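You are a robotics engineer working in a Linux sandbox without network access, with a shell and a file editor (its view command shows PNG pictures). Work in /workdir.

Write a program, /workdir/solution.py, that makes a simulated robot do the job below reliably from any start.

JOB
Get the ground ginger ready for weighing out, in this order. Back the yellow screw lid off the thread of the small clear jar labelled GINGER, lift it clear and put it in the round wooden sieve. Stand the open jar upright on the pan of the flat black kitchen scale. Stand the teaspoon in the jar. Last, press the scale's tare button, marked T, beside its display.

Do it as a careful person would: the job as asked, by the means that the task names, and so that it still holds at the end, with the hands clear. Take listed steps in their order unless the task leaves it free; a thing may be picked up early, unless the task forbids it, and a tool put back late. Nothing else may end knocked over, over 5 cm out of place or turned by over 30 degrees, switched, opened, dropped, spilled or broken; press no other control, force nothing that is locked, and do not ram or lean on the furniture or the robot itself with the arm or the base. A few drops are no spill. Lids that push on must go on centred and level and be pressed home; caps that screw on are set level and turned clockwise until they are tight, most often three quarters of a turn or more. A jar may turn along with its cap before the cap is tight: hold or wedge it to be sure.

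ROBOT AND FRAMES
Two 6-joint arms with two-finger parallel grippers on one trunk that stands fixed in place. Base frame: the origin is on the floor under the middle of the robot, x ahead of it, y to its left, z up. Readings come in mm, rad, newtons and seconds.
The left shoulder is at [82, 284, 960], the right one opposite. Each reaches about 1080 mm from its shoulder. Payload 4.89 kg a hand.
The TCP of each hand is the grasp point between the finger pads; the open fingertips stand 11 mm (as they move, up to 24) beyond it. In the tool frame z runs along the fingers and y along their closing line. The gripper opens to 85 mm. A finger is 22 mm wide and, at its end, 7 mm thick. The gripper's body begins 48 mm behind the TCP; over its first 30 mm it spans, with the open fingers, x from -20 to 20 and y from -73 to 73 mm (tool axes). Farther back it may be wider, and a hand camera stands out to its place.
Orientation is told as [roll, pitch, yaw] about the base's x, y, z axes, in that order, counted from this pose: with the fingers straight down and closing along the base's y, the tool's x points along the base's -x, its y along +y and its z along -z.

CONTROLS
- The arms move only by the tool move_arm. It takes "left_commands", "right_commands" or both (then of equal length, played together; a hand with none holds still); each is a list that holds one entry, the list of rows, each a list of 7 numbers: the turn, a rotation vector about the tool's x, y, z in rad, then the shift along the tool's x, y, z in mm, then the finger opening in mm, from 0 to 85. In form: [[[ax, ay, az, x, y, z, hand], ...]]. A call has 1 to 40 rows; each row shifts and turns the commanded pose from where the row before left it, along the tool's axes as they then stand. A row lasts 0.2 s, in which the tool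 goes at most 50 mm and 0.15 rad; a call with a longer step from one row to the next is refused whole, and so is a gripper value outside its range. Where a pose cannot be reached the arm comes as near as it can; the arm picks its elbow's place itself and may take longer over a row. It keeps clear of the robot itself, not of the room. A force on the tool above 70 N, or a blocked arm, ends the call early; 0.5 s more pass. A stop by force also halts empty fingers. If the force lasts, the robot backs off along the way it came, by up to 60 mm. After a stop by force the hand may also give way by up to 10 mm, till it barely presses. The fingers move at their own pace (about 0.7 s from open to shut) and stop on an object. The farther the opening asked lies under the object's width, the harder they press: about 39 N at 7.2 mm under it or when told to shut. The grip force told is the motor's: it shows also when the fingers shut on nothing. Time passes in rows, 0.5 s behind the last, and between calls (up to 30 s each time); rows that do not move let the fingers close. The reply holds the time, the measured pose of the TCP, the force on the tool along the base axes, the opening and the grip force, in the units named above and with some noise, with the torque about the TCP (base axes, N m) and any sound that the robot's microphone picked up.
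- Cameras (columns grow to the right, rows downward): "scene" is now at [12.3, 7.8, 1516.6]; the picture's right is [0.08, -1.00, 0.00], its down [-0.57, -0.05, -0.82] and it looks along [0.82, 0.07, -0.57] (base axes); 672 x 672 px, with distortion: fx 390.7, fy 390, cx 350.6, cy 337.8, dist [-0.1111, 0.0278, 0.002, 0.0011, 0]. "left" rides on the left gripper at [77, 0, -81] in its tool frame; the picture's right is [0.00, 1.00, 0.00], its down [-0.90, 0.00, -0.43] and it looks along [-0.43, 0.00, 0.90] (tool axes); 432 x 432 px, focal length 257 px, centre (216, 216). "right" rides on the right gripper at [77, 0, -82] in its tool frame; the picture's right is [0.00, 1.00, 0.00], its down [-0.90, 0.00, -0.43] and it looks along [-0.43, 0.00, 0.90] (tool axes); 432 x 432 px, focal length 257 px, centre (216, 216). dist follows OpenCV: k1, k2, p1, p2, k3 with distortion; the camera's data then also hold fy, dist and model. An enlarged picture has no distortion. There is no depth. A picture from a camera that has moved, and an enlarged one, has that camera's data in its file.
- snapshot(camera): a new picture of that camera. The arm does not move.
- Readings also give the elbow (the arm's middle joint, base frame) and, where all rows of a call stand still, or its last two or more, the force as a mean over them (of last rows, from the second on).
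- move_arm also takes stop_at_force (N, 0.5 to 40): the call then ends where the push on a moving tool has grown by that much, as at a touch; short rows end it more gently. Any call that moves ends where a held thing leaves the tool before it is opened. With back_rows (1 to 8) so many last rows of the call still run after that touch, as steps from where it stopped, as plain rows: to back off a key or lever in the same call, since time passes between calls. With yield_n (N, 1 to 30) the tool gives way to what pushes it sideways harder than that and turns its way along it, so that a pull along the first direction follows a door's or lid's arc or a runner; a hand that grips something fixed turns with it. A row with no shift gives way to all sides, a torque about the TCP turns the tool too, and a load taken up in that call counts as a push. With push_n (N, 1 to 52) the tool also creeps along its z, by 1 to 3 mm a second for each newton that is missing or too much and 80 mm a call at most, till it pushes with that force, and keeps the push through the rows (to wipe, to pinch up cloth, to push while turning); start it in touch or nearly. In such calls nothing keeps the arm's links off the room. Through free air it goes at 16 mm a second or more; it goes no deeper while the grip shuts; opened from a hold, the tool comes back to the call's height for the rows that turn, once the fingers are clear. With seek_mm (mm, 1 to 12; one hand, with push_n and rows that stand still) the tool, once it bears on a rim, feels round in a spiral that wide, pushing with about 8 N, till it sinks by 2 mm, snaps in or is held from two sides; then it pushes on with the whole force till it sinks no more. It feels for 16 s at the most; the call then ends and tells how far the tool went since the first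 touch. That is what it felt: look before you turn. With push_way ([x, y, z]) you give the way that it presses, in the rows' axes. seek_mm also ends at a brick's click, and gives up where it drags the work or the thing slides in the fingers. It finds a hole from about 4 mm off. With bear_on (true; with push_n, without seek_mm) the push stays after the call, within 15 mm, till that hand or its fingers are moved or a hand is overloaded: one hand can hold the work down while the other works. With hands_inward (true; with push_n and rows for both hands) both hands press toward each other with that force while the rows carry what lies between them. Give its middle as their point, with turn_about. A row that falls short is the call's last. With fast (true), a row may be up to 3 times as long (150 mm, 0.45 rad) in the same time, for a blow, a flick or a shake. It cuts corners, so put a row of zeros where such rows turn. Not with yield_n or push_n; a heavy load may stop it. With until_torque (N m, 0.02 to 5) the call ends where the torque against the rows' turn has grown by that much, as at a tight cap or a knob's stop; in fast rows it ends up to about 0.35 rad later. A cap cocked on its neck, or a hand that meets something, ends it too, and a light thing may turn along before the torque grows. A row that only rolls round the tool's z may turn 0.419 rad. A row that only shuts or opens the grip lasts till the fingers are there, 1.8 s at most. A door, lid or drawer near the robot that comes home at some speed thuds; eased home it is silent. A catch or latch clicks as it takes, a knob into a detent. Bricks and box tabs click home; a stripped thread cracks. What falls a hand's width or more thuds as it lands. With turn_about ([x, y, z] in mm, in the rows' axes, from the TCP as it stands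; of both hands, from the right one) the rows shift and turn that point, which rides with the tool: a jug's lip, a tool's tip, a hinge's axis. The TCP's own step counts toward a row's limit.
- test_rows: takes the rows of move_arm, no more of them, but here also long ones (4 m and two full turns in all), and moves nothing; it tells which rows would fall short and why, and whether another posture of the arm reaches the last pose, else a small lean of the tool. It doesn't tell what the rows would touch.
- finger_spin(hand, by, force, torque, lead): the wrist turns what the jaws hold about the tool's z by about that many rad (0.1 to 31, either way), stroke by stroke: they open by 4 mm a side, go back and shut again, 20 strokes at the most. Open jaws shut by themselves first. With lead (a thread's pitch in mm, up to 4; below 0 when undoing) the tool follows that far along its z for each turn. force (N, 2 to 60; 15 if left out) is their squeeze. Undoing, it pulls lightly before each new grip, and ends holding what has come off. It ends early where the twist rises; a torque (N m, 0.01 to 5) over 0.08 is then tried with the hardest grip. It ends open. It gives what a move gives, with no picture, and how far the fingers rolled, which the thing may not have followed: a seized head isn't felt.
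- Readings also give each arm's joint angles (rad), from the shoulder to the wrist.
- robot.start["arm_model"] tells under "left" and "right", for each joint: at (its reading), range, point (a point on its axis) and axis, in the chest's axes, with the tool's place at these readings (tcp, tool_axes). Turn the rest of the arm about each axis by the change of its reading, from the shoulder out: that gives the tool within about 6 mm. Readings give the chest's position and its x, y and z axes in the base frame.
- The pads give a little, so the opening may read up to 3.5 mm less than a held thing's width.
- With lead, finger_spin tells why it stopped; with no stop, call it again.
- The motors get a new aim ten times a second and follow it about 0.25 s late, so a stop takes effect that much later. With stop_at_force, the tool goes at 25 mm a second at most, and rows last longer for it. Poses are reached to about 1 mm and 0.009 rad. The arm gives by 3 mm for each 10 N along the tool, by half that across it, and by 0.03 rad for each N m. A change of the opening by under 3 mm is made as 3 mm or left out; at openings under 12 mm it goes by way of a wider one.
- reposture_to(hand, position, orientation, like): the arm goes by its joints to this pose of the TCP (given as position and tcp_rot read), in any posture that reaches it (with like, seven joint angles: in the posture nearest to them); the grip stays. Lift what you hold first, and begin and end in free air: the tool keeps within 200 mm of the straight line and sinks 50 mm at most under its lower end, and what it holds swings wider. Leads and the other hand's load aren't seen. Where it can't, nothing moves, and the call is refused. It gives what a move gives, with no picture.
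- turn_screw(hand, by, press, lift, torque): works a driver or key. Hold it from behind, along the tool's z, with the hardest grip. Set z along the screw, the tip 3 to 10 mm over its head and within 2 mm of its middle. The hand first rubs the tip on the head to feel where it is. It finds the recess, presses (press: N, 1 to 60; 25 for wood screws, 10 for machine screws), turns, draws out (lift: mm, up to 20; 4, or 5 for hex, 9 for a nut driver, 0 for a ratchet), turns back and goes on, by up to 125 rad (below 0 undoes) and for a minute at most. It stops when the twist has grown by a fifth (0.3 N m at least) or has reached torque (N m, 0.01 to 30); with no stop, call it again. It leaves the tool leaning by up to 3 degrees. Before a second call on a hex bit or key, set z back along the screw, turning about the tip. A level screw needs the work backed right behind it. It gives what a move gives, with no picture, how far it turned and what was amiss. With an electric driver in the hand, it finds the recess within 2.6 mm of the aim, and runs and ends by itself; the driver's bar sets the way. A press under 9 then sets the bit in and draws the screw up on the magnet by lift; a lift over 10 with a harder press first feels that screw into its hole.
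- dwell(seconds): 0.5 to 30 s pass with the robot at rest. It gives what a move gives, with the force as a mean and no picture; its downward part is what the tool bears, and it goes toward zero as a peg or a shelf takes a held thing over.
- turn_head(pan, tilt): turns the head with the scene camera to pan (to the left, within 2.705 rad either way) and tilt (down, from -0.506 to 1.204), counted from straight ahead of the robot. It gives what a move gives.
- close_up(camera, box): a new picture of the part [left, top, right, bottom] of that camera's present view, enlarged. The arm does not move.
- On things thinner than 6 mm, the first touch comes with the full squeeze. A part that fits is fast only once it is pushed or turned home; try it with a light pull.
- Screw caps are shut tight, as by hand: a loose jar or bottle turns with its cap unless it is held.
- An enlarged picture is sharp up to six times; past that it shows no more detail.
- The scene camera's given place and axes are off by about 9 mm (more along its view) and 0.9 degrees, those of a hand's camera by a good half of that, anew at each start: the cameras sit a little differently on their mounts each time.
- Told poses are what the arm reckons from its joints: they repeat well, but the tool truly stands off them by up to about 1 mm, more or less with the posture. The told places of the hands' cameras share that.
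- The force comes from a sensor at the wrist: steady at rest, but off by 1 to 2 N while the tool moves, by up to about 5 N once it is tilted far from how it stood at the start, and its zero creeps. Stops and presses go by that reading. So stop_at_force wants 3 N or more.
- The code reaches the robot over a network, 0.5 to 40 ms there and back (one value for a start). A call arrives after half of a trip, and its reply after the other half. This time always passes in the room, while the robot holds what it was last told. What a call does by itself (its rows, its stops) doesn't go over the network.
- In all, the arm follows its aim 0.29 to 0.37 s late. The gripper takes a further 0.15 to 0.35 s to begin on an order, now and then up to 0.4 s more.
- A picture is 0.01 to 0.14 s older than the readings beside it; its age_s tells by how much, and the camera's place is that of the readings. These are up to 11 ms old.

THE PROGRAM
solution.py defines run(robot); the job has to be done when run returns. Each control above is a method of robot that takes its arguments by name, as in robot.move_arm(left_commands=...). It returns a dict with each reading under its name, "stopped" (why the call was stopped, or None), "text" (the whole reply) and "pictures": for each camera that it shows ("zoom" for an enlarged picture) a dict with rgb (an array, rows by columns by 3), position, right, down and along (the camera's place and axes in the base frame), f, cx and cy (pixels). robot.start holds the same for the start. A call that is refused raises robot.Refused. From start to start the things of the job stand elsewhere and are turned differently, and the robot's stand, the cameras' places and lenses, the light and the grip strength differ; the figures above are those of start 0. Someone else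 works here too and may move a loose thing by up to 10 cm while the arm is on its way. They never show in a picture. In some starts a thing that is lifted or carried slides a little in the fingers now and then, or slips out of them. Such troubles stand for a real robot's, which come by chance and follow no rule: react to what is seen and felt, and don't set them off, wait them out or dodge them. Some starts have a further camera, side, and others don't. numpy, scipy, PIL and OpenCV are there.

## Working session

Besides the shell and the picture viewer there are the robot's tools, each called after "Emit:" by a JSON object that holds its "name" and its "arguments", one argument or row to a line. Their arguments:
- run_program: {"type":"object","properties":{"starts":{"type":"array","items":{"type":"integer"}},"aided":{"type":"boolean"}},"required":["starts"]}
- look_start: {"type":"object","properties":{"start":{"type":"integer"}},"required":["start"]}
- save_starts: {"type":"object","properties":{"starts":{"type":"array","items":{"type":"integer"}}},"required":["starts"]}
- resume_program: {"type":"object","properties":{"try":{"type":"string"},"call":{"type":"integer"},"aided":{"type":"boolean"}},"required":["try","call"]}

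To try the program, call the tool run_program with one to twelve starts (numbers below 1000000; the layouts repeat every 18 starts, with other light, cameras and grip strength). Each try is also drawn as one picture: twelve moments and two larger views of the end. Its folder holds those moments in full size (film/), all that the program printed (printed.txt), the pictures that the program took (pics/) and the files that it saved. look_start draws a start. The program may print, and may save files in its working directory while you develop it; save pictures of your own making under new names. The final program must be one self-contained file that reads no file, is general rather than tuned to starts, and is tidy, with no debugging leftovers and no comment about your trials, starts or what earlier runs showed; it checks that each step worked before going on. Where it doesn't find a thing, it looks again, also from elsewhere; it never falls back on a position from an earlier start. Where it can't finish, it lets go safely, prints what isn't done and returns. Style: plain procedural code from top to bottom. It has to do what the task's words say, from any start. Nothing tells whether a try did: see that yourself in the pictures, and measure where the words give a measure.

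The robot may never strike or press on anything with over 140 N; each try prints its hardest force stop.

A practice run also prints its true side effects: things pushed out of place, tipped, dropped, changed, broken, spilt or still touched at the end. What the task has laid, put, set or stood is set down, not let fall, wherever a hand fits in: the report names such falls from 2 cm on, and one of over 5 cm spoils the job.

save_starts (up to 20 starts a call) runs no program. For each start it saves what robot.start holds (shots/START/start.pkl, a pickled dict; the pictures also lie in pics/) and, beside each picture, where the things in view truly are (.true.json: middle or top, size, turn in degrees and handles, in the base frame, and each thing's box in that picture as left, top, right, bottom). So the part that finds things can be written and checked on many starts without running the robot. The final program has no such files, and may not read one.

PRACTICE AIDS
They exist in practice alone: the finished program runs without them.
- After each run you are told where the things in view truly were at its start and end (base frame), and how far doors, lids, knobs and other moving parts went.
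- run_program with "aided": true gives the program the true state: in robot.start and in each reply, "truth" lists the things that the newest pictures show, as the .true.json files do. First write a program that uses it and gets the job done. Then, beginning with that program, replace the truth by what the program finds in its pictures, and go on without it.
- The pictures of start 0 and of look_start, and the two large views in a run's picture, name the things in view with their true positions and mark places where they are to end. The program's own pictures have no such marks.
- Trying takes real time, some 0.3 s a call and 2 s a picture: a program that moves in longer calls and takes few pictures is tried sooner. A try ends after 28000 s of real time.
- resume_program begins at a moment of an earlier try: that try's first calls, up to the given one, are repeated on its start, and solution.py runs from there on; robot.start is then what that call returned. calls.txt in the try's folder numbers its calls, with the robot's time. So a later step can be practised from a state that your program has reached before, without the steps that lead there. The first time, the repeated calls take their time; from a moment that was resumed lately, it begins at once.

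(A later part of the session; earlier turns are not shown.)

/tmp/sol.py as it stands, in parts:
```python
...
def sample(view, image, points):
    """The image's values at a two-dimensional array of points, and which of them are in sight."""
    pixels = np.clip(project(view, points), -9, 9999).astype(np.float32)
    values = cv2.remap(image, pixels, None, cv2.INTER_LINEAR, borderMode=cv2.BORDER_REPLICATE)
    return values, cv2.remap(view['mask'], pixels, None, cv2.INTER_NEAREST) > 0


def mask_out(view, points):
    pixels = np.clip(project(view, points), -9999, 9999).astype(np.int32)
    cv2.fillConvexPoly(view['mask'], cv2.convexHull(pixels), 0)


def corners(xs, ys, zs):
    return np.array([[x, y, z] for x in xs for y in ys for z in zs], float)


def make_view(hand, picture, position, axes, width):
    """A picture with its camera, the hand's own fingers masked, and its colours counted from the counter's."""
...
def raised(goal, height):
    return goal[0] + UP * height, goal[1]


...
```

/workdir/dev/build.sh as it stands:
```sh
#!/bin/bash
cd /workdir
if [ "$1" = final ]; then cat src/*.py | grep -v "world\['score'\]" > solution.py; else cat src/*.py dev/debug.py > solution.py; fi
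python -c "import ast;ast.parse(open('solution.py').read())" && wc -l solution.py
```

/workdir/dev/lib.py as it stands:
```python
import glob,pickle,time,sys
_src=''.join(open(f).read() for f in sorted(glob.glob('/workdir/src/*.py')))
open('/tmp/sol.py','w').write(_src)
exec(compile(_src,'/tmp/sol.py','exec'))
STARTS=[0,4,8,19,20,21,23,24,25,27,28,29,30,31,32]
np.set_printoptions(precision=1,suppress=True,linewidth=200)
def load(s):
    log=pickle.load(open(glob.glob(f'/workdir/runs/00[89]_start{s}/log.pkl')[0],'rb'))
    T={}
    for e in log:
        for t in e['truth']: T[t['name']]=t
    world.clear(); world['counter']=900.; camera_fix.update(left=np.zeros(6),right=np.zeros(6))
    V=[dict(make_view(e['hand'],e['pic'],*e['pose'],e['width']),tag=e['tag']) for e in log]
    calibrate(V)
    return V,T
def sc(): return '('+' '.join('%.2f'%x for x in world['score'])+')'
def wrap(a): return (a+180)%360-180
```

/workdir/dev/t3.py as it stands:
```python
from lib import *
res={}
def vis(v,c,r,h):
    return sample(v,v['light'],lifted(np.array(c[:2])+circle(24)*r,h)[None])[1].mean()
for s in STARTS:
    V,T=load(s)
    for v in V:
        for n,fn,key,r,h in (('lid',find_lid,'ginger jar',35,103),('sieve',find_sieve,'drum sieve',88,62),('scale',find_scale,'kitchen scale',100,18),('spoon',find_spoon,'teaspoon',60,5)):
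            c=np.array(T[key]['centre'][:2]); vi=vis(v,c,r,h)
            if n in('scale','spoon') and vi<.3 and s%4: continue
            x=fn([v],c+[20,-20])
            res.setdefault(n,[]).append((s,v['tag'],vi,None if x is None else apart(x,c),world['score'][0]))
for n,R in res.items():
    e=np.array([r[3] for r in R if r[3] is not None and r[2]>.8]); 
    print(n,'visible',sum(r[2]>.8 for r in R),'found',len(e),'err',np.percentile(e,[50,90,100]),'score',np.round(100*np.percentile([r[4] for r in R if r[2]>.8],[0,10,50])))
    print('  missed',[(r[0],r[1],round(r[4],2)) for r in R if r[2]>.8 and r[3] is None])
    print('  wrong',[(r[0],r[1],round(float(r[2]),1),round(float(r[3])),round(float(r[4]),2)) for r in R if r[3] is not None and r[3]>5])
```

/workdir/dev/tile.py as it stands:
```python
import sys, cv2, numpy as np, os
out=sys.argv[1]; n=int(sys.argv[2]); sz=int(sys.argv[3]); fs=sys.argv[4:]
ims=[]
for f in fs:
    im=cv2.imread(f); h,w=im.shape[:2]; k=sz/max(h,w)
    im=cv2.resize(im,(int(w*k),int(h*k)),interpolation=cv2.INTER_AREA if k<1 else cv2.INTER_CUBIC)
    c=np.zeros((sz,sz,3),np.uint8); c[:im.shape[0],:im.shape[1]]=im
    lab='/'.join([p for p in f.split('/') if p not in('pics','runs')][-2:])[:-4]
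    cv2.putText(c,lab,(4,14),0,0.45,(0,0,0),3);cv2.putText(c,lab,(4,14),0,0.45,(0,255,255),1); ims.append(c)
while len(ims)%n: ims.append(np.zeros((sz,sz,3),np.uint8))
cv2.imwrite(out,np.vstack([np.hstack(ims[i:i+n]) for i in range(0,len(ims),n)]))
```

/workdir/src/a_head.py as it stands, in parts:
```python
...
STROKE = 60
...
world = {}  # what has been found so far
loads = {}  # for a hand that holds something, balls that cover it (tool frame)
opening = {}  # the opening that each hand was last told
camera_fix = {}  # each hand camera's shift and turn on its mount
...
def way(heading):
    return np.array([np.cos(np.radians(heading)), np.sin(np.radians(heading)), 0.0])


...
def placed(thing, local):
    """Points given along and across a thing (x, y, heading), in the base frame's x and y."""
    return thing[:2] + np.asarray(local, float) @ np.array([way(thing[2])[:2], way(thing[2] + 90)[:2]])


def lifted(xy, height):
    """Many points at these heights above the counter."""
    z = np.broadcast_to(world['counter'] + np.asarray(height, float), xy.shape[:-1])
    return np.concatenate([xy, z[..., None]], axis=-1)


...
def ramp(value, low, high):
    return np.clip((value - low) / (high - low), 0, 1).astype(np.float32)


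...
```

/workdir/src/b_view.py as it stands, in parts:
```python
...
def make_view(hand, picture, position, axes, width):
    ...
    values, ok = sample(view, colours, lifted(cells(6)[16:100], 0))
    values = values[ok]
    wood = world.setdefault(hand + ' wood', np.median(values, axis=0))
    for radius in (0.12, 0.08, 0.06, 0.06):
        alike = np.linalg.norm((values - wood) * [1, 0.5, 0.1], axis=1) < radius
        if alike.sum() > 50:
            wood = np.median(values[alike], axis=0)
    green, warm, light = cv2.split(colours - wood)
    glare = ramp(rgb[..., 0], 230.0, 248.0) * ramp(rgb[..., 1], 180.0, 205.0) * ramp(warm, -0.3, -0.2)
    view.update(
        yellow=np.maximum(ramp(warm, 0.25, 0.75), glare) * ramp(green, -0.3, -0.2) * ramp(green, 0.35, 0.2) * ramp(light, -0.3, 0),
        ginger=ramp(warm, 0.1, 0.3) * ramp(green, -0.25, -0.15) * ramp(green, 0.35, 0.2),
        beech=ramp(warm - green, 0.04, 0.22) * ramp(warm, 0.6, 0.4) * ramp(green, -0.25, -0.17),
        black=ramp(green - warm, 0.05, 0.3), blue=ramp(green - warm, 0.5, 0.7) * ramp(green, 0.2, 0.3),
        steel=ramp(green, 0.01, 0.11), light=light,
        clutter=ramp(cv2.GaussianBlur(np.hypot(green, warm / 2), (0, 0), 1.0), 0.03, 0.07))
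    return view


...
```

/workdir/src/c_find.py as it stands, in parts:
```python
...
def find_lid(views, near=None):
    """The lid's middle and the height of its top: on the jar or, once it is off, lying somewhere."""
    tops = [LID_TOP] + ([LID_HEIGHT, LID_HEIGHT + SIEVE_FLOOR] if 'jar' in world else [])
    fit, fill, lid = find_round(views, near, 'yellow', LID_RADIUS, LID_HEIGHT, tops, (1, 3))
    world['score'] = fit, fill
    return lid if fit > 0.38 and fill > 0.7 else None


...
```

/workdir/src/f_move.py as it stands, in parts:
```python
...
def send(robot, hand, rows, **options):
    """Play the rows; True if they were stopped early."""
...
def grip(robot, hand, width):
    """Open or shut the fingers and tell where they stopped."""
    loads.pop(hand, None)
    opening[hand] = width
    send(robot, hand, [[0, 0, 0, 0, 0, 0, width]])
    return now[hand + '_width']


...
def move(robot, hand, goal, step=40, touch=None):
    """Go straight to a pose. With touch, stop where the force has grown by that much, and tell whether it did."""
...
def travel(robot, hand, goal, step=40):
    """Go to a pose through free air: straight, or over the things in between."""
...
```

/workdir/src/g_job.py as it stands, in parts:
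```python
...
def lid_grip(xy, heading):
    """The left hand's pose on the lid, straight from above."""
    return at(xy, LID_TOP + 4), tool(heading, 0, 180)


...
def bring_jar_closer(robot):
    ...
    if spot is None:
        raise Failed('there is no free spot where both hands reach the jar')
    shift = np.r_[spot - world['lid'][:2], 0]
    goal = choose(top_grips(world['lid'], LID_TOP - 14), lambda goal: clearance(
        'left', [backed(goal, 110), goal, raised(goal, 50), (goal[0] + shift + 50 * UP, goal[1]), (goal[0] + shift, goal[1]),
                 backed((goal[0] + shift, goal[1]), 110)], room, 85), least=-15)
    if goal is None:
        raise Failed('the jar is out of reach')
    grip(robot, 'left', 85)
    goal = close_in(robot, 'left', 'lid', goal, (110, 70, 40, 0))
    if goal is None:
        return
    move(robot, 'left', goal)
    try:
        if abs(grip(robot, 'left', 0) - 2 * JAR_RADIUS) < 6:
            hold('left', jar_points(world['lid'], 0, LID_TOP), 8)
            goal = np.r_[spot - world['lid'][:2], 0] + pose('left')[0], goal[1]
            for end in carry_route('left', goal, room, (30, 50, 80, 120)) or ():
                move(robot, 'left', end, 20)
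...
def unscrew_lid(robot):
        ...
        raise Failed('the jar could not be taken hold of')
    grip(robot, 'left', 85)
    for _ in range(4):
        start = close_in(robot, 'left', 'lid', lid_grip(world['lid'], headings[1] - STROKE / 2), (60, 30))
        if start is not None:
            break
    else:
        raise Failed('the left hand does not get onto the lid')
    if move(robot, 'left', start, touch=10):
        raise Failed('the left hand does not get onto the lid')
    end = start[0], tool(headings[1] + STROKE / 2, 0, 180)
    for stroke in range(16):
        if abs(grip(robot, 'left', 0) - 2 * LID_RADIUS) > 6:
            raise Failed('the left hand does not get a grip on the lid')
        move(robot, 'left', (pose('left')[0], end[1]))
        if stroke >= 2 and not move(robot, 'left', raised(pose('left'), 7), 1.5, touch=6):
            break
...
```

```bash
cd /workdir; cut -c1-210 runs/010_start19/debug.txt | sed -n 12,200p; python dev/tile.py dev/t.png 6 300 $(ls runs/010_start19/pics/*.png | tail -12)
```

```text
 15   20.7    find spoon left [671.9 130.7 245.2] 0.75 0.64 true [671.0, 130.0, 907.0] tilt 0 err 1.1
 15   20.7    choose opening_headings<unscrew_lid  n 1 last 14 max 14
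 16   20.7 L send<move<travel [ 559.3  379.7 1199.4] F [-1.   0.2 -0.8] w 85.0 
 17   29.2 R send<grip<take_jar [ 520.5 -299.9 1200.7] F [-1.7  0.3  1.9] w 85.0 
 18   30.1 R send<move<travel [709.3  44.  988.3] F [-1.2  0.   0.9] w 85.0 
 19   33.3    find lid right [800.9 111.1 103. ] 0.68 1.00 true [800.0, 111.0, 996.0] tilt 0 err 0.9
 20   33.3 R send<move<close_in [735.2  63.9 978.4] F [-1.3  0.3  0.9] w 85.0 
 21   35.4    find lid right [801.7 110.7 103. ] 0.72 1.00 true [800.0, 111.0, 996.0] tilt 0 err 1.8
 22   35.4 R send<move<close_in [759.4  80.3 968.7] F [-1.8  0.4  0.9] w 85.0 
 23   37.4    find lid right [801.5 110.8 103. ] 0.71 1.00 true [800.0, 111.0, 996.0] tilt 0 err 1.5
 24   37.4 R send<move<close_in [782.4  96.8 960.3] F [-1.5  0.4  0.7] w 85.0 
 25   39.3    find lid right [801.4 110.8 103. ] 0.75 1.00 true [800.0, 111.0, 996.0] tilt 0 err 1.4
 26   39.3 R send<move<close_in [800.8 110.8 951.9] F [-1.3  0.3  0.9] w 85.0 
 27   41.0    find lid right [799.9 110.4 103. ] 0.73 1.00 true [800.0, 111.0, 996.0] tilt 0 err 0.6
 28   41.0 R send<move<take_jar [800.8 110.8 951.9] F [-1.4  0.2  0.7] w 85.0 
 29   42.0 R send<grip<take_jar [800.7 110.7 952.1] F [-1.2  0.6  0.8] w 69.6 
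 30   43.9 L send<grip<unscrew_lid [ 559.6  379.6 1199.3] F [-0.7 -0.3 -0.7] w 85.0 
 30   44.8    choose travel<close_in<unscrew_lid  n 4 last 27 max 27
 31   44.8 L send<move<travel [ 800.5  109.6 1100.3] F [-0.7  0.3 -0.8] w 85.0 
 32   47.5 L send<move<travel [ 799.2  111.6 1066.8] F [ 0.2  0.2 -0.8] w 85.0 
 33   48.4    find lid left None 0.37 0.09 true [800.0, 111.0, 996.0] tilt 0
 34   48.4 L send<move<close_in [ 799.3  111.4 1066.8] F [-0.2  0.1 -0.6] w 85.0 
 35   49.3    find lid left None 0.37 0.15 true [800.0, 111.0, 996.0] tilt 0
 35   49.3    choose look_down_at<search<close_in  n 3 last 40 max 40
 36   49.3 L send<move<travel [ 771.3   95.  1134.2] F [-0.7  0.  -1.1] w 85.0 
 37   51.1    find lid left [801.  110.9 103. ] 0.73 0.96 true [800.0, 111.0, 996.0] tilt 0 err 1.0
 38   51.1 L send<move<travel [ 801.1  110.9 1066.7] F [-0.2  0.4  0.1] w 85.0 
 39   53.0    find lid left None 0.36 0.09 true [800.0, 111.0, 996.0] tilt 0
 40   53.0 L send<move<close_in [ 801.3  111.1 1066.8] F [-0.1  0.4  0.4] w 85.0 
 41   53.9    find lid left None 0.37 0.09 true [800.0, 111.0, 996.0] tilt 0
 41   53.9    choose look_down_at<search<close_in  n 3 last 41 max 41
 42   53.9 L send<move<travel [ 772.7   95.9 1133.2] F [-0.7 -0.2 -0.9] w 85.0 
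 43   55.7    find lid left [800.6 111.1 103. ] 0.70 0.95 true [800.0, 111.0, 996.0] tilt 0 err 0.6
 44   55.7 L send<move<travel [ 800.2  111.2 1066.3] F [ 0.   0.3 -0.5] w 85.0 
 45   57.6    find lid left None 0.37 0.10 true [800.0, 111.0, 996.0] tilt 0
 46   57.6 L send<move<close_in [ 800.4  111.4 1066.3] F [ 0.1  0.3 -0.2] w 85.0 
 47   58.5    find lid left None 0.37 0.12 true [800.0, 111.0, 996.0] tilt 0
 47   58.5    choose look_down_at<search<close_in  n 3 last 41 max 41
 48   58.5 L send<move<travel [ 771.7   95.6 1134.1] F [-0.8 -0.4 -0.6] w 85.0 
 49   60.3    find lid left [800.8 110.8 103. ] 0.71 0.95 true [800.0, 111.0, 996.0] tilt 0 err 0.9
 50   60.3 L send<move<travel [ 800.7  110.8 1066.4] F [-0.7  0.2 -0.9] w 85.0 
 51   62.2    find lid left None 0.40 0.40 true [800.0, 111.0, 996.0] tilt 0
 52   62.2 L send<move<close_in [ 800.9  111.  1066.1] F [-0.2  0.1 -0.7] w 85.0 
 53   63.1    find lid left None 0.35 0.09 true [800.0, 111.0, 996.0] tilt 0
 53   63.1    choose look_down_at<search<close_in  n 3 last 41 max 41
 54   63.1 L send<move<travel [ 772.2   96.2 1133.8] F [-0.6  0.5 -1. ] w 85.0 
 55   64.9    find lid left [800.4 111.  103. ] 0.72 0.95 true [800.0, 111.0, 996.0] tilt 0 err 0.4
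 56   64.9 L send<move<travel [ 559.1  378.6 1198.9] F [-0.6  0.1 -1.2] w 85.0 
 57   67.9 R send<move<withdraw [800.7 110.8 952.1] F [-1.4  0.8  1.4] w 69.6 stopped in row 1 (right hand): the force on the tool changed by as much as was asked; the commanded pose now l
 58   68.9 R send<grip<let_go [800.7 110.8 952.1] F [-1.4  0.5  0.6] w 85.0 
 59   70.2 R send<move<let_go [753.7  76.8 970.1] F [-1.3  0.6  0.6] w 85.0 
 59   71.5    choose travel<rest<withdraw  n 9 last 24 max 24
 60   71.5 R send<move<travel [ 519.6 -298.6 1200.7] F [-1.2  0.1  1.8] w 85.0 
```

View /workdir/dev/t.png

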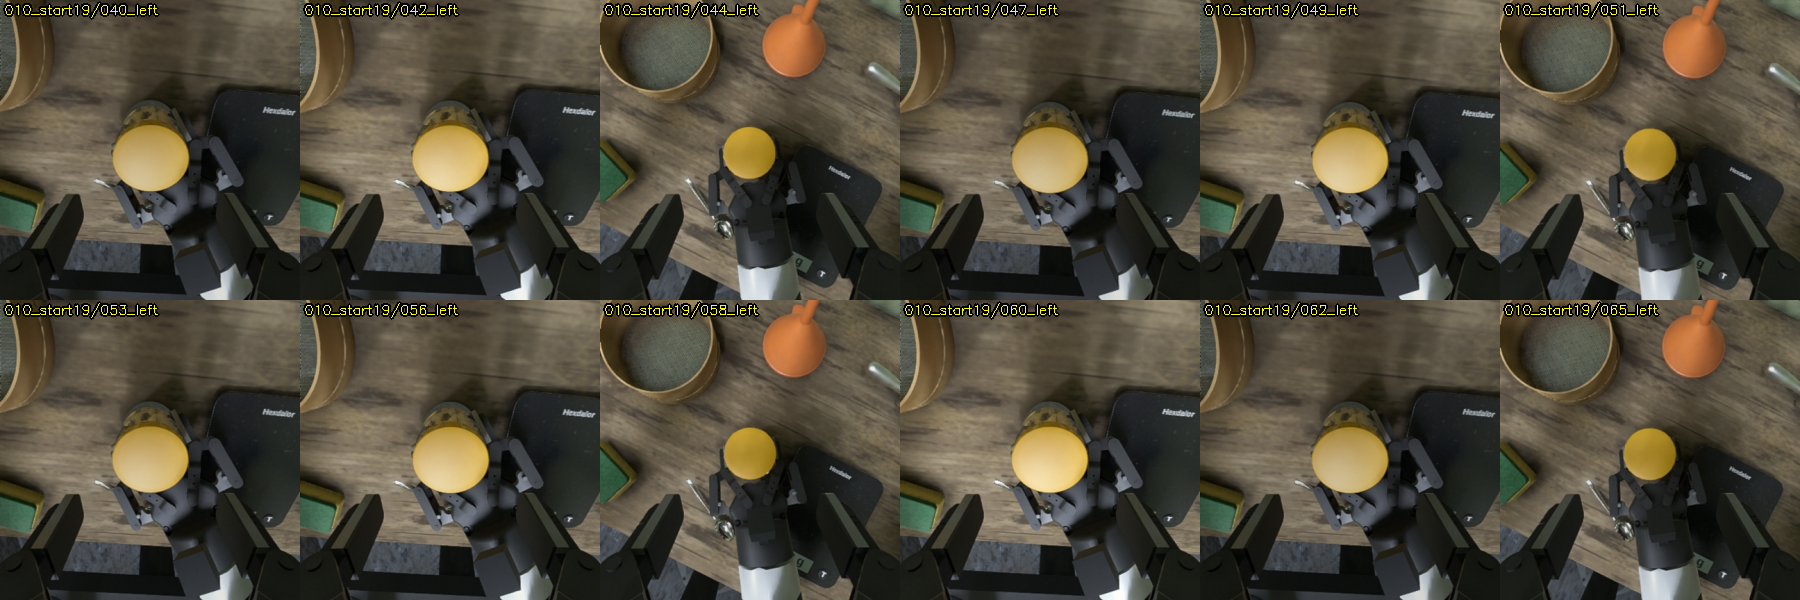

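```bash
cd /workdir; cat >> dev/lib.py <<'E'
def runviews(run):
    d=pickle.load(open(f'/workdir/runs/{run}/views.pkl','rb'))
    fs=sorted(f for f in glob.glob(f'/workdir/runs/{run}/pics/*.png') if '/000_' not in f and 'scene' not in f and 'zoom' not in f)
    assert len(fs)==len(d['views']),(len(fs),len(d['views']))
    for e,f in zip(d['views'],fs): e['file']=f
    return d
def restore(d,e):
    world.clear(); world.update(e['world']); world['counter']=d['world']['counter']; camera_fix.update(d['fix']); loads.clear(); loads.update(e['loads'])
    v=make_view(e['hand'],dict(e['pic'],rgb=cv2.imread(e['file'])[:,:,::-1]),*e['pose'],e['width'])
    h=e['hand']
    if h in loads:
        cover = loads[h][:, None, :3] + corners([-1, 1], [-1, 1], [-1, 1]) * loads[h][:, None, 3:]
        mask_out(v, e['pose'][0] + cover.reshape(-1, 3) @ e['pose'][1].T)
    return v
def tru(e,n):
    n=dict(lid='screw lid of the ginger jar', jar='ginger jar', sieve='drum sieve', scale='kitchen scale', spoon='teaspoon').get(n,n)
    t=[t for t in e['truth'] or [] if t['name']==n]; return t[0] if t else None
E
cat > dev/t7.py <<'E'
from lib import *
np.set_printoptions(precision=2)
d=runviews('010_start19')
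for e in d['views'][11:16]:
    v=restore(d,e); c=np.array(tru(e,'lid')['centre'][:2])
    P=lifted(c+np.outer(np.linspace(-30,30,5),[1,0]),103)[None]
    rgb=sample(v,v['rgb'],P)[0][0].astype(float); L=np.log(rgb+5); w=world[e['hand']+' wood']
    print(e['file'][-12:],rgb.astype(int).tolist(),'g',L[:,1]-L[:,0]-w[0],'w',L[:,1]-L[:,2]-w[1],'l',sample(v,v['light'],P)[0][0])
E
python dev/t7.py
```

```text
33_right.png [[255, 221, 63], [255, 211, 48], [254, 207, 43], [255, 207, 43], [255, 208, 43]] g [-0.04 -0.09 -0.1  -0.11 -0.1 ] w [1.04 1.24 1.33 1.33 1.33] l [0.62 0.57 0.56 0.55 0.56]
040_left.png [[213, 190, 131], [211, 191, 143], [200, 176, 124], [189, 160, 98], [172, 139, 58]] g [-0.02 -0.01 -0.03 -0.07 -0.12] w [0.18 0.1  0.16 0.29 0.64] l [0.7  0.71 0.63 0.54 0.41]
042_left.png [[234, 209, 146], [232, 209, 156], [222, 195, 137], [208, 175, 107], [190, 155, 64]] g [-0.02 -0.01 -0.04 -0.08 -0.11] w [0.17 0.1  0.16 0.29 0.66] l [0.7  0.71 0.64 0.54 0.41]
044_left.png [[205, 171, 96], [180, 145, 53], [171, 137, 42], [178, 142, 43], [183, 147, 40]] g [-0.09 -0.12 -0.12 -0.13 -0.12] w [0.37 0.77 0.92 0.94 1.03] l [0.62 0.46 0.41 0.44 0.47]
047_left.png [[214, 191, 131], [212, 190, 142], [201, 176, 125], [190, 161, 101], [173, 141, 63]] g [-0.02 -0.02 -0.04 -0.07 -0.11] w [0.18 0.1  0.15 0.27 0.58] l [0.71 0.71 0.64 0.55 0.42]
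```

```bash
cd /workdir; python - <<'E'
f='src/b_view.py'; s=open(f).read()
s=s.replace("""        yellow=np.maximum(ramp(warm, 0.25, 0.75), glare) * ramp(green, -0.3, -0.2) * ramp(green, 0.35, 0.2) * ramp(light, -0.3, 0),""",
"""        yellow=np.maximum(ramp(warm + sheen, 0.3, 0.7), glare) * ramp(green, -0.3, -0.2) * ramp(green, 0.35, 0.2) * ramp(light, -0.3, 0),""")
s=s.replace("    glare = ramp(","    sheen = 1.5 * np.maximum(light - 0.3, 0)\n    glare = ramp(")
open(f,'w').write(s)
f='src/g_job.py'; s=open(f).read()
a=s.index("    grip(robot, 'left', 85)\n    for _ in range(4):\n        start = close_in"); b=s.index("    if move(robot, 'left', start, touch=10):")
s=s[:a]+"""    start = lid_grip(world['lid'], headings[1] - STROKE / 2)
    travel(robot, 'left', raised(start, 45))
"""+s[b:]
open(f,'w').write(s)
f='src/f_move.py'; s=open(f).read()
s=s.replace('''    loads.pop(hand, None)
    opening[hand] = width
    send(robot, hand, [[0, 0, 0, 0, 0, 0, width]])
''','''    loads.pop(hand, None)
    if opening[hand] != width:
        opening[hand] = width
        send(robot, hand, [[0, 0, 0, 0, 0, 0, width]])
''')
open(f,'w').write(s)
E
cat > dev/t7.py <<'E'
from lib import *
d=runviews('010_start19')
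for e in d['views'][7:16]:
    v=restore(d,e); c=np.array(tru(e,'lid')['centre'][:2]); x=find_lid([v],c); print(None if x is None else x[:2]-c,sc(),end=' ')
E
python dev/t7.py; sed -i "s/(('lid',find_lid,'ginger jar',35,103),.*):$/(('lid',find_lid,'ginger jar',35,103),):/" dev/t3.py;  python dev/t3.py| sed 's/np.float64//g'; dev/build.sh
```

```text
[ 1. -0.] (0.71 1.00) [ 1.7 -0.2] (0.76 1.00) [ 1.6 -0.1] (0.74 1.00) [ 1.3 -0. ] (0.78 1.00) [ 1.3 -0.4] (0.76 1.00) [ 2.8 -0.6] (0.62 0.96) [ 2.1 -0.3] (0.62 0.96) [ 1.3 -0.3] (0.88 1.00) [ 2.8 -0.1] (0.61 0.96) lid visible 60 found 59 err [1.  2.3 3.8] score [29. 60. 76.]
  missed [(19, 'F', (0.29))]
  wrong [(24, 'E', 0.7, 7, 0.41), (29, 'F', 0.8, 11, 0.42)]
1204 solution.py
```

Emit:
{"name": "run_program", "arguments": {
  "starts": [19],
  "aided": true
}}

```text
start 19: the program ran to its end; ended at 218 s after 121 calls; force stops 0; side effects: none; picture: runs/011_start19/film.png
truly, at the start (base frame, mm): ginger jar middle [800.0, 111.0, 950.0], turned -102.0 degrees; screw lid of the ginger jar middle [800.0, 111.0, 996.0], turned -102.0 degrees; drum sieve middle [894.0, 320.0, 931.0], turned 6.0 degrees; kitchen scale pan top [768.0, -50.0, 918.0], turned -90.0 degrees; teaspoon middle [671.0, 130.0, 907.0], turned -116.0 degrees; kitchen scale tare button middle [664.0, -105.0, 919.0], slid to -0.0 (shut 0.0, open 2.0); sponge middle [650.0, 330.0, 916.0]
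truly, at the end (base frame, mm): ginger jar middle [768.0, -50.0, 968.0], turned -110.0 degrees; screw lid of the ginger jar middle [895.0, 319.0, 923.0], turned 154.0 degrees; drum sieve middle [894.0, 320.0, 931.0], turned 6.0 degrees; kitchen scale pan top [768.0, -50.0, 918.0], turned -90.0 degrees; teaspoon middle [571.0, 60.0, 904.0], turned -9.0 degrees; kitchen scale tare button middle [664.0, -105.0, 919.0], slid to -0.0 (shut 0.0, open 2.0); sponge middle [650.0, 330.0, 916.0]; mug middle [680.0, -330.0, 947.0], turned -160.0 degrees; batch card middle [650.0, 520.0, 901.0], turned -88.0 degrees; rubber stamp middle [820.0, 470.0, 939.0], turned -80.0 degrees; kitchen scale middle [750.0, -50.0, 909.0], turned -90.0 degrees; ink pad middle [634.0, 710.0, 906.0], turned 0.0 degrees
truly, parts that move: kitchen scale tare button slides from 0 (shut) to 2 (open) mm: -0 at the start, -0 to -0 on the way, -0 at the end; kettle lid turns from 0 (shut) to 82 (open) degrees: -0 at the start, -0 to -0 on the way, -0 at the end; desk fan vanes turns from 0 (shut) to 180 (open) degrees: 0 at the start, 0 to 0 on the way, 0 at the end; top drawer slides from 0 (shut) to 455 (open) mm: 0 at the start, 0 to 0 on the way, 0 at the end; second drawer slides from 0 (shut) to 455 (open) mm: 0 at the start, 0 to 0 on the way, 0 at the end; lid of the ink pad turns from 0 (shut) to 180 (open) degrees: 180 at the start, 180 to 180 on the way, 180 at the end; desk fan speed dial turns from 0 (shut) to 120 (open) degrees: 0 at the start, 0 to 0 on the way, 0 at the end
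Done: find the things.
Done: unscrew the lid.
Done: put the lid in the sieve.
Done: stand the jar on the scale.
Not done: stand the spoon in the jar, press the tare button (the spoon is not to be seen).
```

```bash
cd /workdir; cat > dev/log.sh <<'E'
#!/bin/bash
# log.sh run from to
awk -v a=${2:-0} -v b=${3:-9999} '$1>=a && $1<=b' /workdir/runs/$1/debug.txt | sed -e 's/send<//; s/stopped in row \([0-9]*\) ([a-z]* hand): the force on the tool changed.*asked; the commanded pose now l*/TOUCH\1/; s/  */ /g; s/\[ /[/g' | cut -c1-200
E
chmod +x dev/log.sh; dev/log.sh 011_start19 28; python dev/tile.py dev/t.png 6 300 $(ls runs/011_start19/pics/*.png | tail -24)
```

```text
 28 40.2 R grip<take_jar [800.8 110.8 952.3] F [-1.3 0.8 0.7] w 69.6 
 28 42.1 choose travel<unscrew_lid n 4 last 27 max 27
 29 42.1 L move<travel [800.1 111.2 1099.9] F [-0.1 0.8 -0.3] w 85.0 
 30 44.8 L move<travel [801.2 112.5 1052.3] F [-0.2 0.1 0.3] w 85.0 
 31 45.9 L move<unscrew_lid [801.3 111.2 1007.4] F [-0.4 0.6 -0.2] w 85.0 
 32 48.4 L grip<unscrew_lid [801.2 111.2 1007.6] F [-0.5 0.7 -0.5] w 68.9 
 33 50.5 L move<unscrew_lid [801.3 111.1 1008.2] F [-1. 1.5 2.5] w 68.9 
 34 52.8 L grip<unscrew_lid [801.4 111.2 1007.2] F [-0.1 0. -0.3] w 80.1 
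 35 54.3 L move<unscrew_lid [801.3 111.1 1007.2] F [0.1 0.3 -0.6] w 80.1 
 36 56.6 L grip<unscrew_lid [801.3 111.2 1007.5] F [-0.2 0.6 -0.5] w 68.9 
 37 58.8 L move<unscrew_lid [801. 111.5 1008.3] F [-0.2 0.6 2. ] w 68.9 
 38 61.0 L grip<unscrew_lid [801. 111.3 1007.2] F [-0.5 0.5 -0.5] w 80.5 
 39 62.3 L move<unscrew_lid [801. 111.4 1007.4] F [-0.5 -0.1 0. ] w 80.5 
 40 64.6 L grip<unscrew_lid [801. 111.5 1007.7] F [0.3 -0.5 0.1] w 69.6 
 41 66.5 L move<unscrew_lid [800.8 111.3 1008.3] F [-0.4 1.8 2.7] w 69.6 
 42 68.8 L move<unscrew_lid [801. 111.2 1010.7] F [-0.2 0.6 -1.5] w 69.6 TOUCH5i
 43 70.7 L grip<unscrew_lid [801. 111.2 1010.7] F [-0.1 0.5 0.5] w 80.5 
 44 72.0 L move<unscrew_lid [800.9 111.2 1008.2] F [0.4 0.3 -0.4] w 80.5 
 45 74.2 L grip<unscrew_lid [800.9 111.3 1008. ] F [0.3 0.5 1.9] w 69.3 
 46 76.2 L move<unscrew_lid [801.1 111.2 1008.5] F [-0.2 0.2 3.1] w 69.3 
 47 78.5 L move<unscrew_lid [800.9 111.1 1012. ] F [-0.2 0.6 -1.3] w 69.3 TOUCH5i
 48 80.5 L grip<unscrew_lid [800.9 111.1 1012. ] F [-0.3 0.4 -0.1] w 80.1 
 49 81.8 L move<unscrew_lid [801. 111.7 1007.6] F [-0.1 0.6 -0.1] w 80.1 
 50 84.0 L grip<unscrew_lid [801.1 111.4 1007.3] F [0.5 0.4 1.8] w 68.2 
 51 86.0 L move<unscrew_lid [800.9 110.9 1007.9] F [0.7 0.3 1.9] w 68.2 
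 52 88.3 L move<unscrew_lid [800.8 111.1 1014.2] F [0.3 0.3 -0.5] w 68.2 
 53 90.0 L move<lay_lid_in_sieve [801. 111. 1041.6] F [0.1 -0.4 -0.7] w 68.2 
 53 91.2 choose lower_lid_into_sieve<lay_lid_in_sieve n 9 last 18 max 18
 53 91.2 choose travel<close_in<lower_lid_into_sieve n 9 last 23 max 23
 54 91.2 L move<travel [868. 309. 1067.7] F [-0.7 0.3 -0.8] w 68.2 
 55 93.2 find sieve left [896.5 321.4] 0.74 true [894.0, 320.0, 931.0] tilt 0 err 2.8
 56 93.2 L move<close_in [875.5 311.7 1033. ] F [-0.6 -0.2 -0.8] w 68.2 
 57 95.4 find sieve left [894.9 319.8] 0.73 true [894.0, 320.0, 931.0] tilt 0 err 1.0
 58 95.4 L move<close_in [880.5 314.4 1003. ] F [-0.1 0.2 0.1] w 68.2 
 59 97.3 find sieve left [894.9 320.2] 0.81 true [894.0, 320.0, 931.0] tilt 0 err 0.9
 60 97.3 L move<set_down [892.9 318.8 940.1] F [-0.9 0.3 -0.2] w 68.2 
 61 101.5 L move<set_down [892.9 318.6 934.7] F [-0.4 0.4 0.9] w 68.2 TOUCH5i
 62 102.9 L grip<let_go [893. 318.6 934.6] F [-0.4 0.5 0. ] w 80.1 
 63 104.2 L move<let_go [868. 308.6 1061.9] F [-0.4 0.1 -0.7] w 80.1 
 64 106.3 find lid left [895.5 318.7 30. ] 0.71 1.00 true [895.0, 319.0, 923.0] tilt 0 err 0.6
 64 106.3 find sieve left [895.6 320.4] 0.83 true [894.0, 320.0, 931.0] tilt 0 err 1.6
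 64 106.3 choose look_down_at<stand_jar_on_scale n 4 last 47 max 47
 65 106.3 L move<travel [764.2 -17.5 1193.9] F [-0.5 1. 0.1] w 80.1 
 66 114.2 find scale left None 0.56 0.16 true [750.0, -50.0, 909.0] tilt 0
 66 114.2 choose carry_route<carry_jar_to_pan<stand_jar_on_scale n 3 last -9 max 11
 67 114.2 R move<carry_jar_to_pan [801.3 111.4 992.6] F [-1. 1. -1.] w 69.6 
 68 116.0 R move<carry_jar_to_pan [769.1 -49.9 991.5] F [-1.7 0.9 0.4] w 69.6 
 69 119.0 find scale left [750.1 -48.9 359.7] 0.57 0.62 true [750.0, -50.0, 909.0] tilt 0 err 1.1
 70 119.0 R move<set_down [769.2 -50. 971. ] F [-1.7 0.2 0.6] w 69.6 
 71 121.3 R move<set_down [768.9 -49.8 970.2] F [-1.1 0.6 2.3] w 69.6 TOUCH3
 72 122.5 R grip<let_go [768.9 -49.9 970.3] F [-1.4 0.6 1.5] w 85.0 
 73 123.7 R move<let_go [667.6 -103.3 1007.5] F [-1.3 0.5 1.4] w 85.0 
 74 125.8 R move<travel [521.6 -300.2 1200.8] F [-1.7 0.3 1.8] w 85.0 
 75 128.1 L move<travel [736.9 -44.7 1133.7] F [-0.8 0.8 0. ] w 80.1 
 76 136.4 find jar left [769.6 -50. 18. ] 0.98 1.00 true [768.0, -50.0, 968.0] tilt 0 err 1.6
 77 136.4 L grip<pick_up_spoon [736.9 -44.6 1133.9] F [-1. 0.6 -0.1] w 30.4 
 78 138.1 L move<travel [706.3 203.4 1007.7] F [-0.3 0.8 0.3] w 30.4 
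 79 145.6 find spoon left [671.3 129. 244.3] 0.88 0.84 true [671.0, 130.0, 907.0] tilt 0 err 1.0
 80 145.6 L move<close_in [699.3 190.3 980.4] F [-0.5 1. 0.4] w 30.4 
 81 148.0 find spoon left [671. 128.3 245.7] 0.89 0.85 true [671.0, 130.0, 907.0] tilt 0 err 1.7
 82 148.0 L move<close_in [695.6 179.7 958.6] F [0. 1.1 0.6] w 30.4 
 83 150.1 find spoon left [673. 132.2 245.4] 0.89 0.86 true [671.0, 130.0, 907.0] tilt 0 err 2.9
 84 150.1 L move<close_in [693. 175.4 936.8] F [-0.3 1.8 0.6] w 30.4 
 85 152.2 find spoon left [673. 132.2 245.2] 0.92 0.90 true [671.0, 130.0, 907.0] tilt 0 err 3.0
 86 152.2 L move<pick_up_spoon [691.7 173.1 925.8] F [-0.5 0.9 1.1] w 30.4 TOUCH8i
 87 154.8 L move<pick_up_spoon [691.9 173.2 927.1] F [-0.7 0.9 0.9] w 30.4 
 88 155.7 L grip<pick_up_spoon [691.9 173.2 928.3] F [-0.3 1.3 4.3] w 0.0 
 89 157.2 L grip<let_go [691.9 173.4 928. ] F [0. 1.7 2.6] w 30.1 
 90 158.6 L move<let_go [706.9 207.4 1008.8] F [-0.3 1.5 0.6] w 30.1 
 91 160.3 L move<travel [642.2 133.1 1133.7] F [-0.9 1.2 -0.5] w 30.1 
 92 167.6 find spoon left [685.6 124.7 239.9] 0.93 0.90 true [685.0, 123.0, 907.0] tilt 5 err 1.8
 93 167.6 L move<travel [725.5 194.4 1007.4] F [-0.5 1.1 -0.2] w 30.1 
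 94 175.4 find spoon left [684.9 122.5 240.1] 0.89 0.84 true [685.0, 123.0, 907.0] tilt 5 err 0.5
 95 175.4 L move<close_in [718.3 181.3 981.3] F [-0.4 0.9 0.7] w 30.1 
 96 177.8 find spoon left [685.6 123.1 240.8] 0.88 0.84 true [685.0, 123.0, 907.0] tilt 5 err 0.6
 97 177.8 L move<close_in [714.8 172.3 957.5] F [-0.1 1. 0.5] w 30.1 
 98 180.0 find spoon left [685.7 123.7 239.4] 0.91 0.89 true [685.0, 123.0, 907.0] tilt 5 err 1.0
 99 180.0 L move<close_in [709.3 164.9 937.3] F [-0.1 1.1 0.4] w 30.1 
100 182.1 find spoon left [684.3 121.9 241.1] 0.89 0.84 true [685.0, 123.0, 907.0] tilt 5 err 1.3
101 182.1 L move<pick_up_spoon [707.1 160.7 925.7] F [0. 1.2 1.4] w 30.1 TOUCH9i
102 184.9 L move<pick_up_spoon [706.8 160.8 927.2] F [-0.2 1.1 0.8] w 30.1 
103 185.8 L grip<pick_up_spoon [706.8 160.8 927.3] F [-0.1 0.9 1.1] w 8.4 
104 187.3 L move<pick_up_spoon [706.9 161. 967.3] F [0.3 0.7 0.3] w 8.4 
104 188.8 choose travel<lower_spoon_into_jar<stand_spoon_in_jar n 4 last 26 max 26
105 188.8 L move<travel [706.4 161.3 1100.1] F [0.2 0.9 0.6] w 8.4 
106 190.3 L move<travel [715.4 122.6 1113.6] F [-0.8 0.9 1.3] w 0.0 stopped in row 4 (left hand): the held thing left the tool; the commanded pose is now the measured one heard: thud
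107 191.6 L move<travel [682.8 122.4 1133.4] F [-1. 0.1 -0.5] w 0.0 
108 198.3 find spoon left None 0.53 -0.01 true [571.0, 60.0, 904.0] tilt 10
109 198.3 L move<travel [667.9 148.1 1133. ] F [-1.1 0. -0.5] w 0.0 
110 199.6 find spoon left None 0.49 -0.01 true [571.0, 60.0, 904.0] tilt 10
111 199.6 L move<travel [818.9 291.3 1133.8] F [-1. 0.4 -0.8] w 0.0 
112 201.9 find spoon left None 0.47 -0.02 true [571.0, 60.0, 904.0] tilt 10
113 201.9 L move<travel [768.3 -45.1 1132.5] F [-1.6 0.6 -0.7] w 0.0 
114 204.9 find spoon left None 0.55 -0.02 true [571.0, 60.0, 904.0] tilt 10
115 204.9 L move<travel [650. 368.1 1133.6] F [-0.9 -0.4 -1.4] w 0.0 
116 208.3 find spoon left None 0.58 -0.11 true [571.0, 60.0, 904.0] tilt 10
117 208.3 L move<travel [917.8 97. 1133.3] F [-1.1 0.6 -0.2] w 0.0 
118 211.6 find spoon left None 0.43 0.01 true [571.0, 60.0, 904.0] tilt 10
119 211.6 L move<travel [650.1 -140.5 1133.5] F [-1.7 0.6 0.1] w 0.0 
120 214.6 find spoon left None 0.52 0.11 true [571.0, 60.0, 904.0] tilt 10
121 214.6 L move<travel [560.6 380.5 1199.5] F [-0.1 0.6 -0.7] w 0.0 
```

View /workdir/dev/t.png

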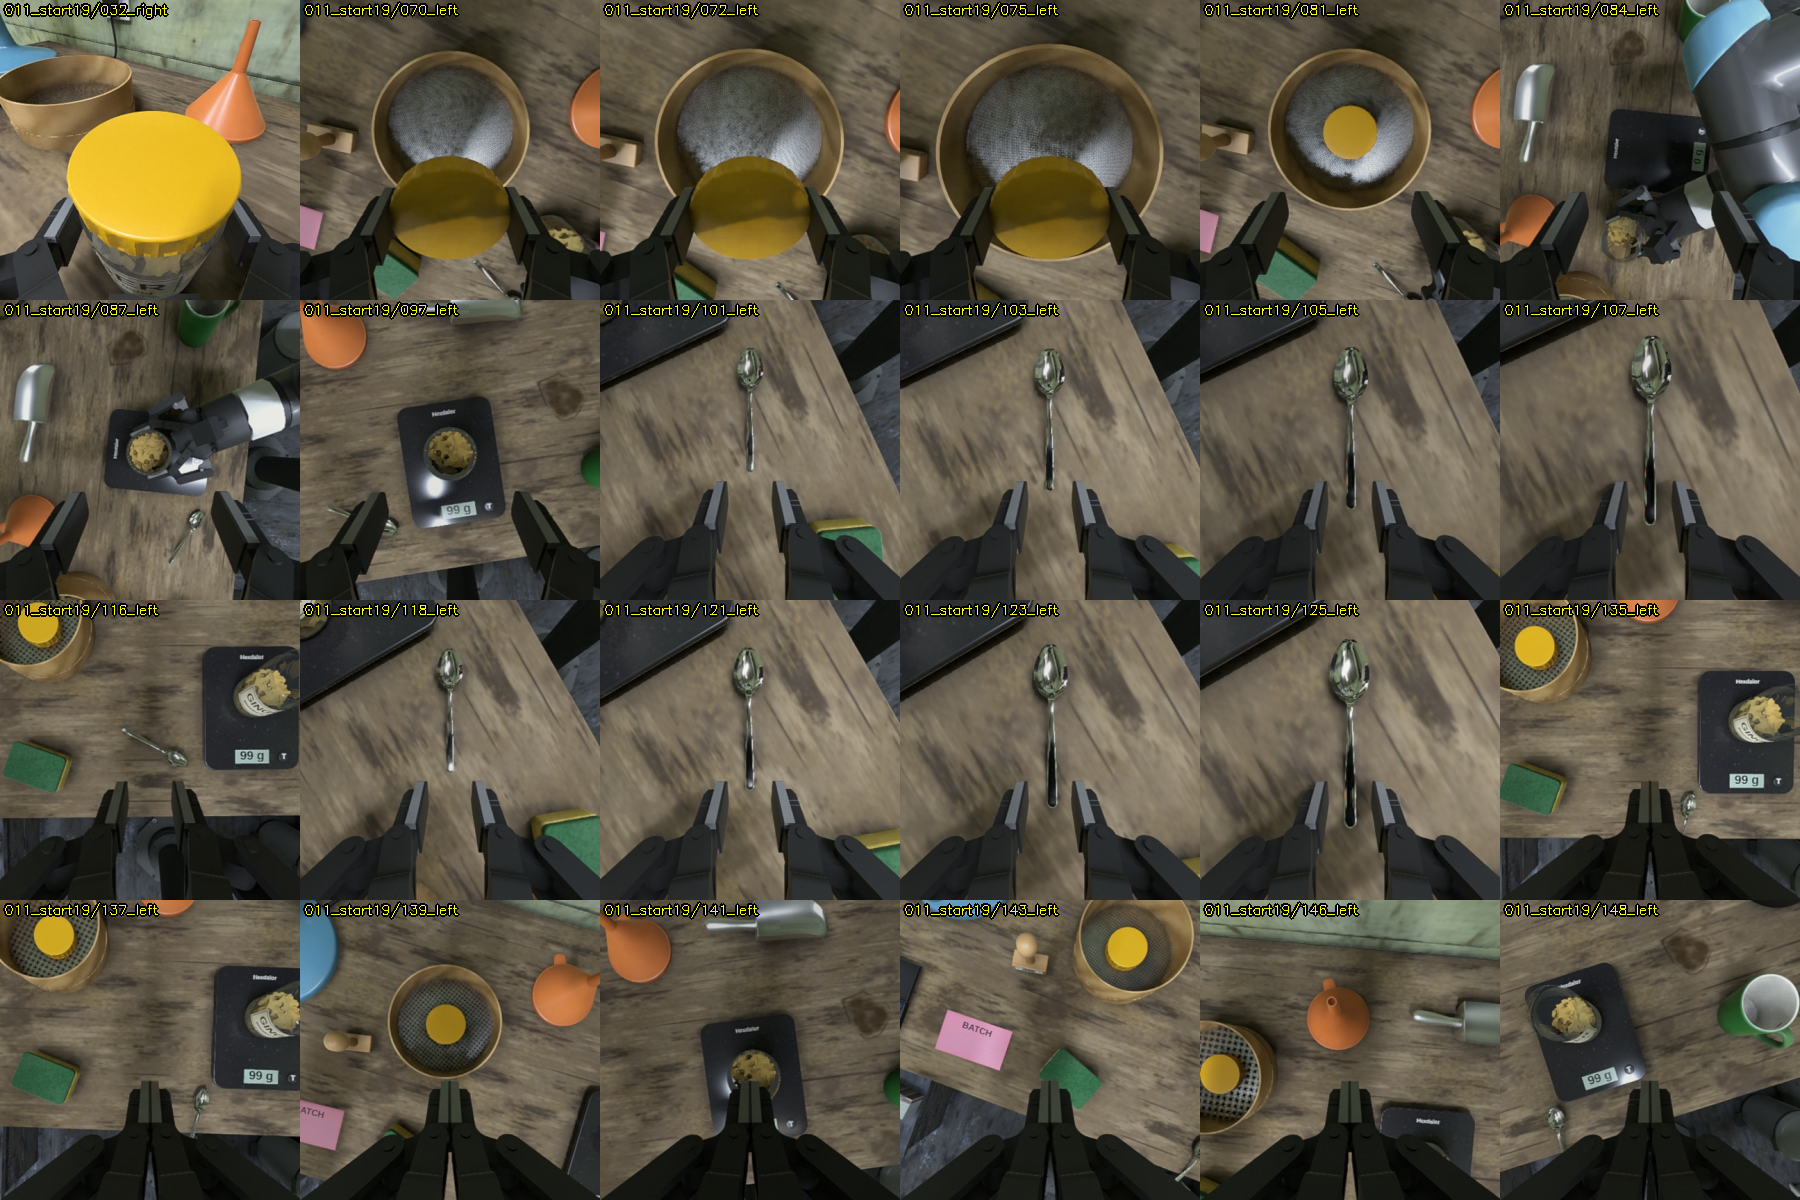

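```bash
cd /workdir; cat runs/005_start13/pics/085_zoom.json | head -c 600; echo; grep -i teaspoon runs/005_start13/printed.txt | tail -2; cat > dev/t8.py <<'E'
from lib import *
import json
rows=[]
for s in (8,21,27,31):
    V,T=load(s); t=T['teaspoon']; sp=np.r_[t['centre'][:2],t['yaw']]
    for v in V:
        d=v['place']-np.array(t['centre']); lat=abs(d@way(t['yaw']+90))/d[2]
        if lat<0.6: continue
        a,h=np.meshgrid(np.arange(-80,80,.25),np.arange(25,-8,-.25))
        P=lifted(placed(sp,np.dstack([a,0*a])),h)
        im,ok=sample(v,v['rgb'],P)
        if ok.mean()<.9: continue
        im=im[:,:,::-1].copy()
        for z in (0,10,20): im[int((25-z)*4),::4]=(0,0,255)
        for x in range(-60,61,20): im[::4,int((x+80)*4)]=(0,255,255)
        cv2.putText(im,f"{s}{v['tag']} {lat:.1f}",(4,14),0,.5,(255,255,255),1); rows.append(im)
rows=rows[:8]
while len(rows)%2: rows.append(rows[0]*0)
cv2.imwrite('dev/t.png',np.vstack([np.hstack(rows[i:i+2]) for i in range(0,len(rows),2)]))
E
python dev/t8.py
```

```text
{"position": [647.4, 256.2, 932.5], "right": [-0.3922, 0.9199, -0.0015], "down": [0.3069, 0.1324, 0.9425], "along": [0.8673, 0.3691, -0.3342], "f": 369.6, "cx": 216.0, "cy": 155.5, "age_s": 0.086}
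    {'name': 'teaspoon', 'centre': [751.0, 301.0, 907.0], 'yaw': -67.0, 'tilt': 0, 'foot_top_z': [900.0, 914.0]}
    {'name': 'teaspoon', 'centre': [783.0, 250.0, 907.0], 'yaw': -64.0, 'tilt': 0, 'foot_top_z': [900.0, 914.0]}
```

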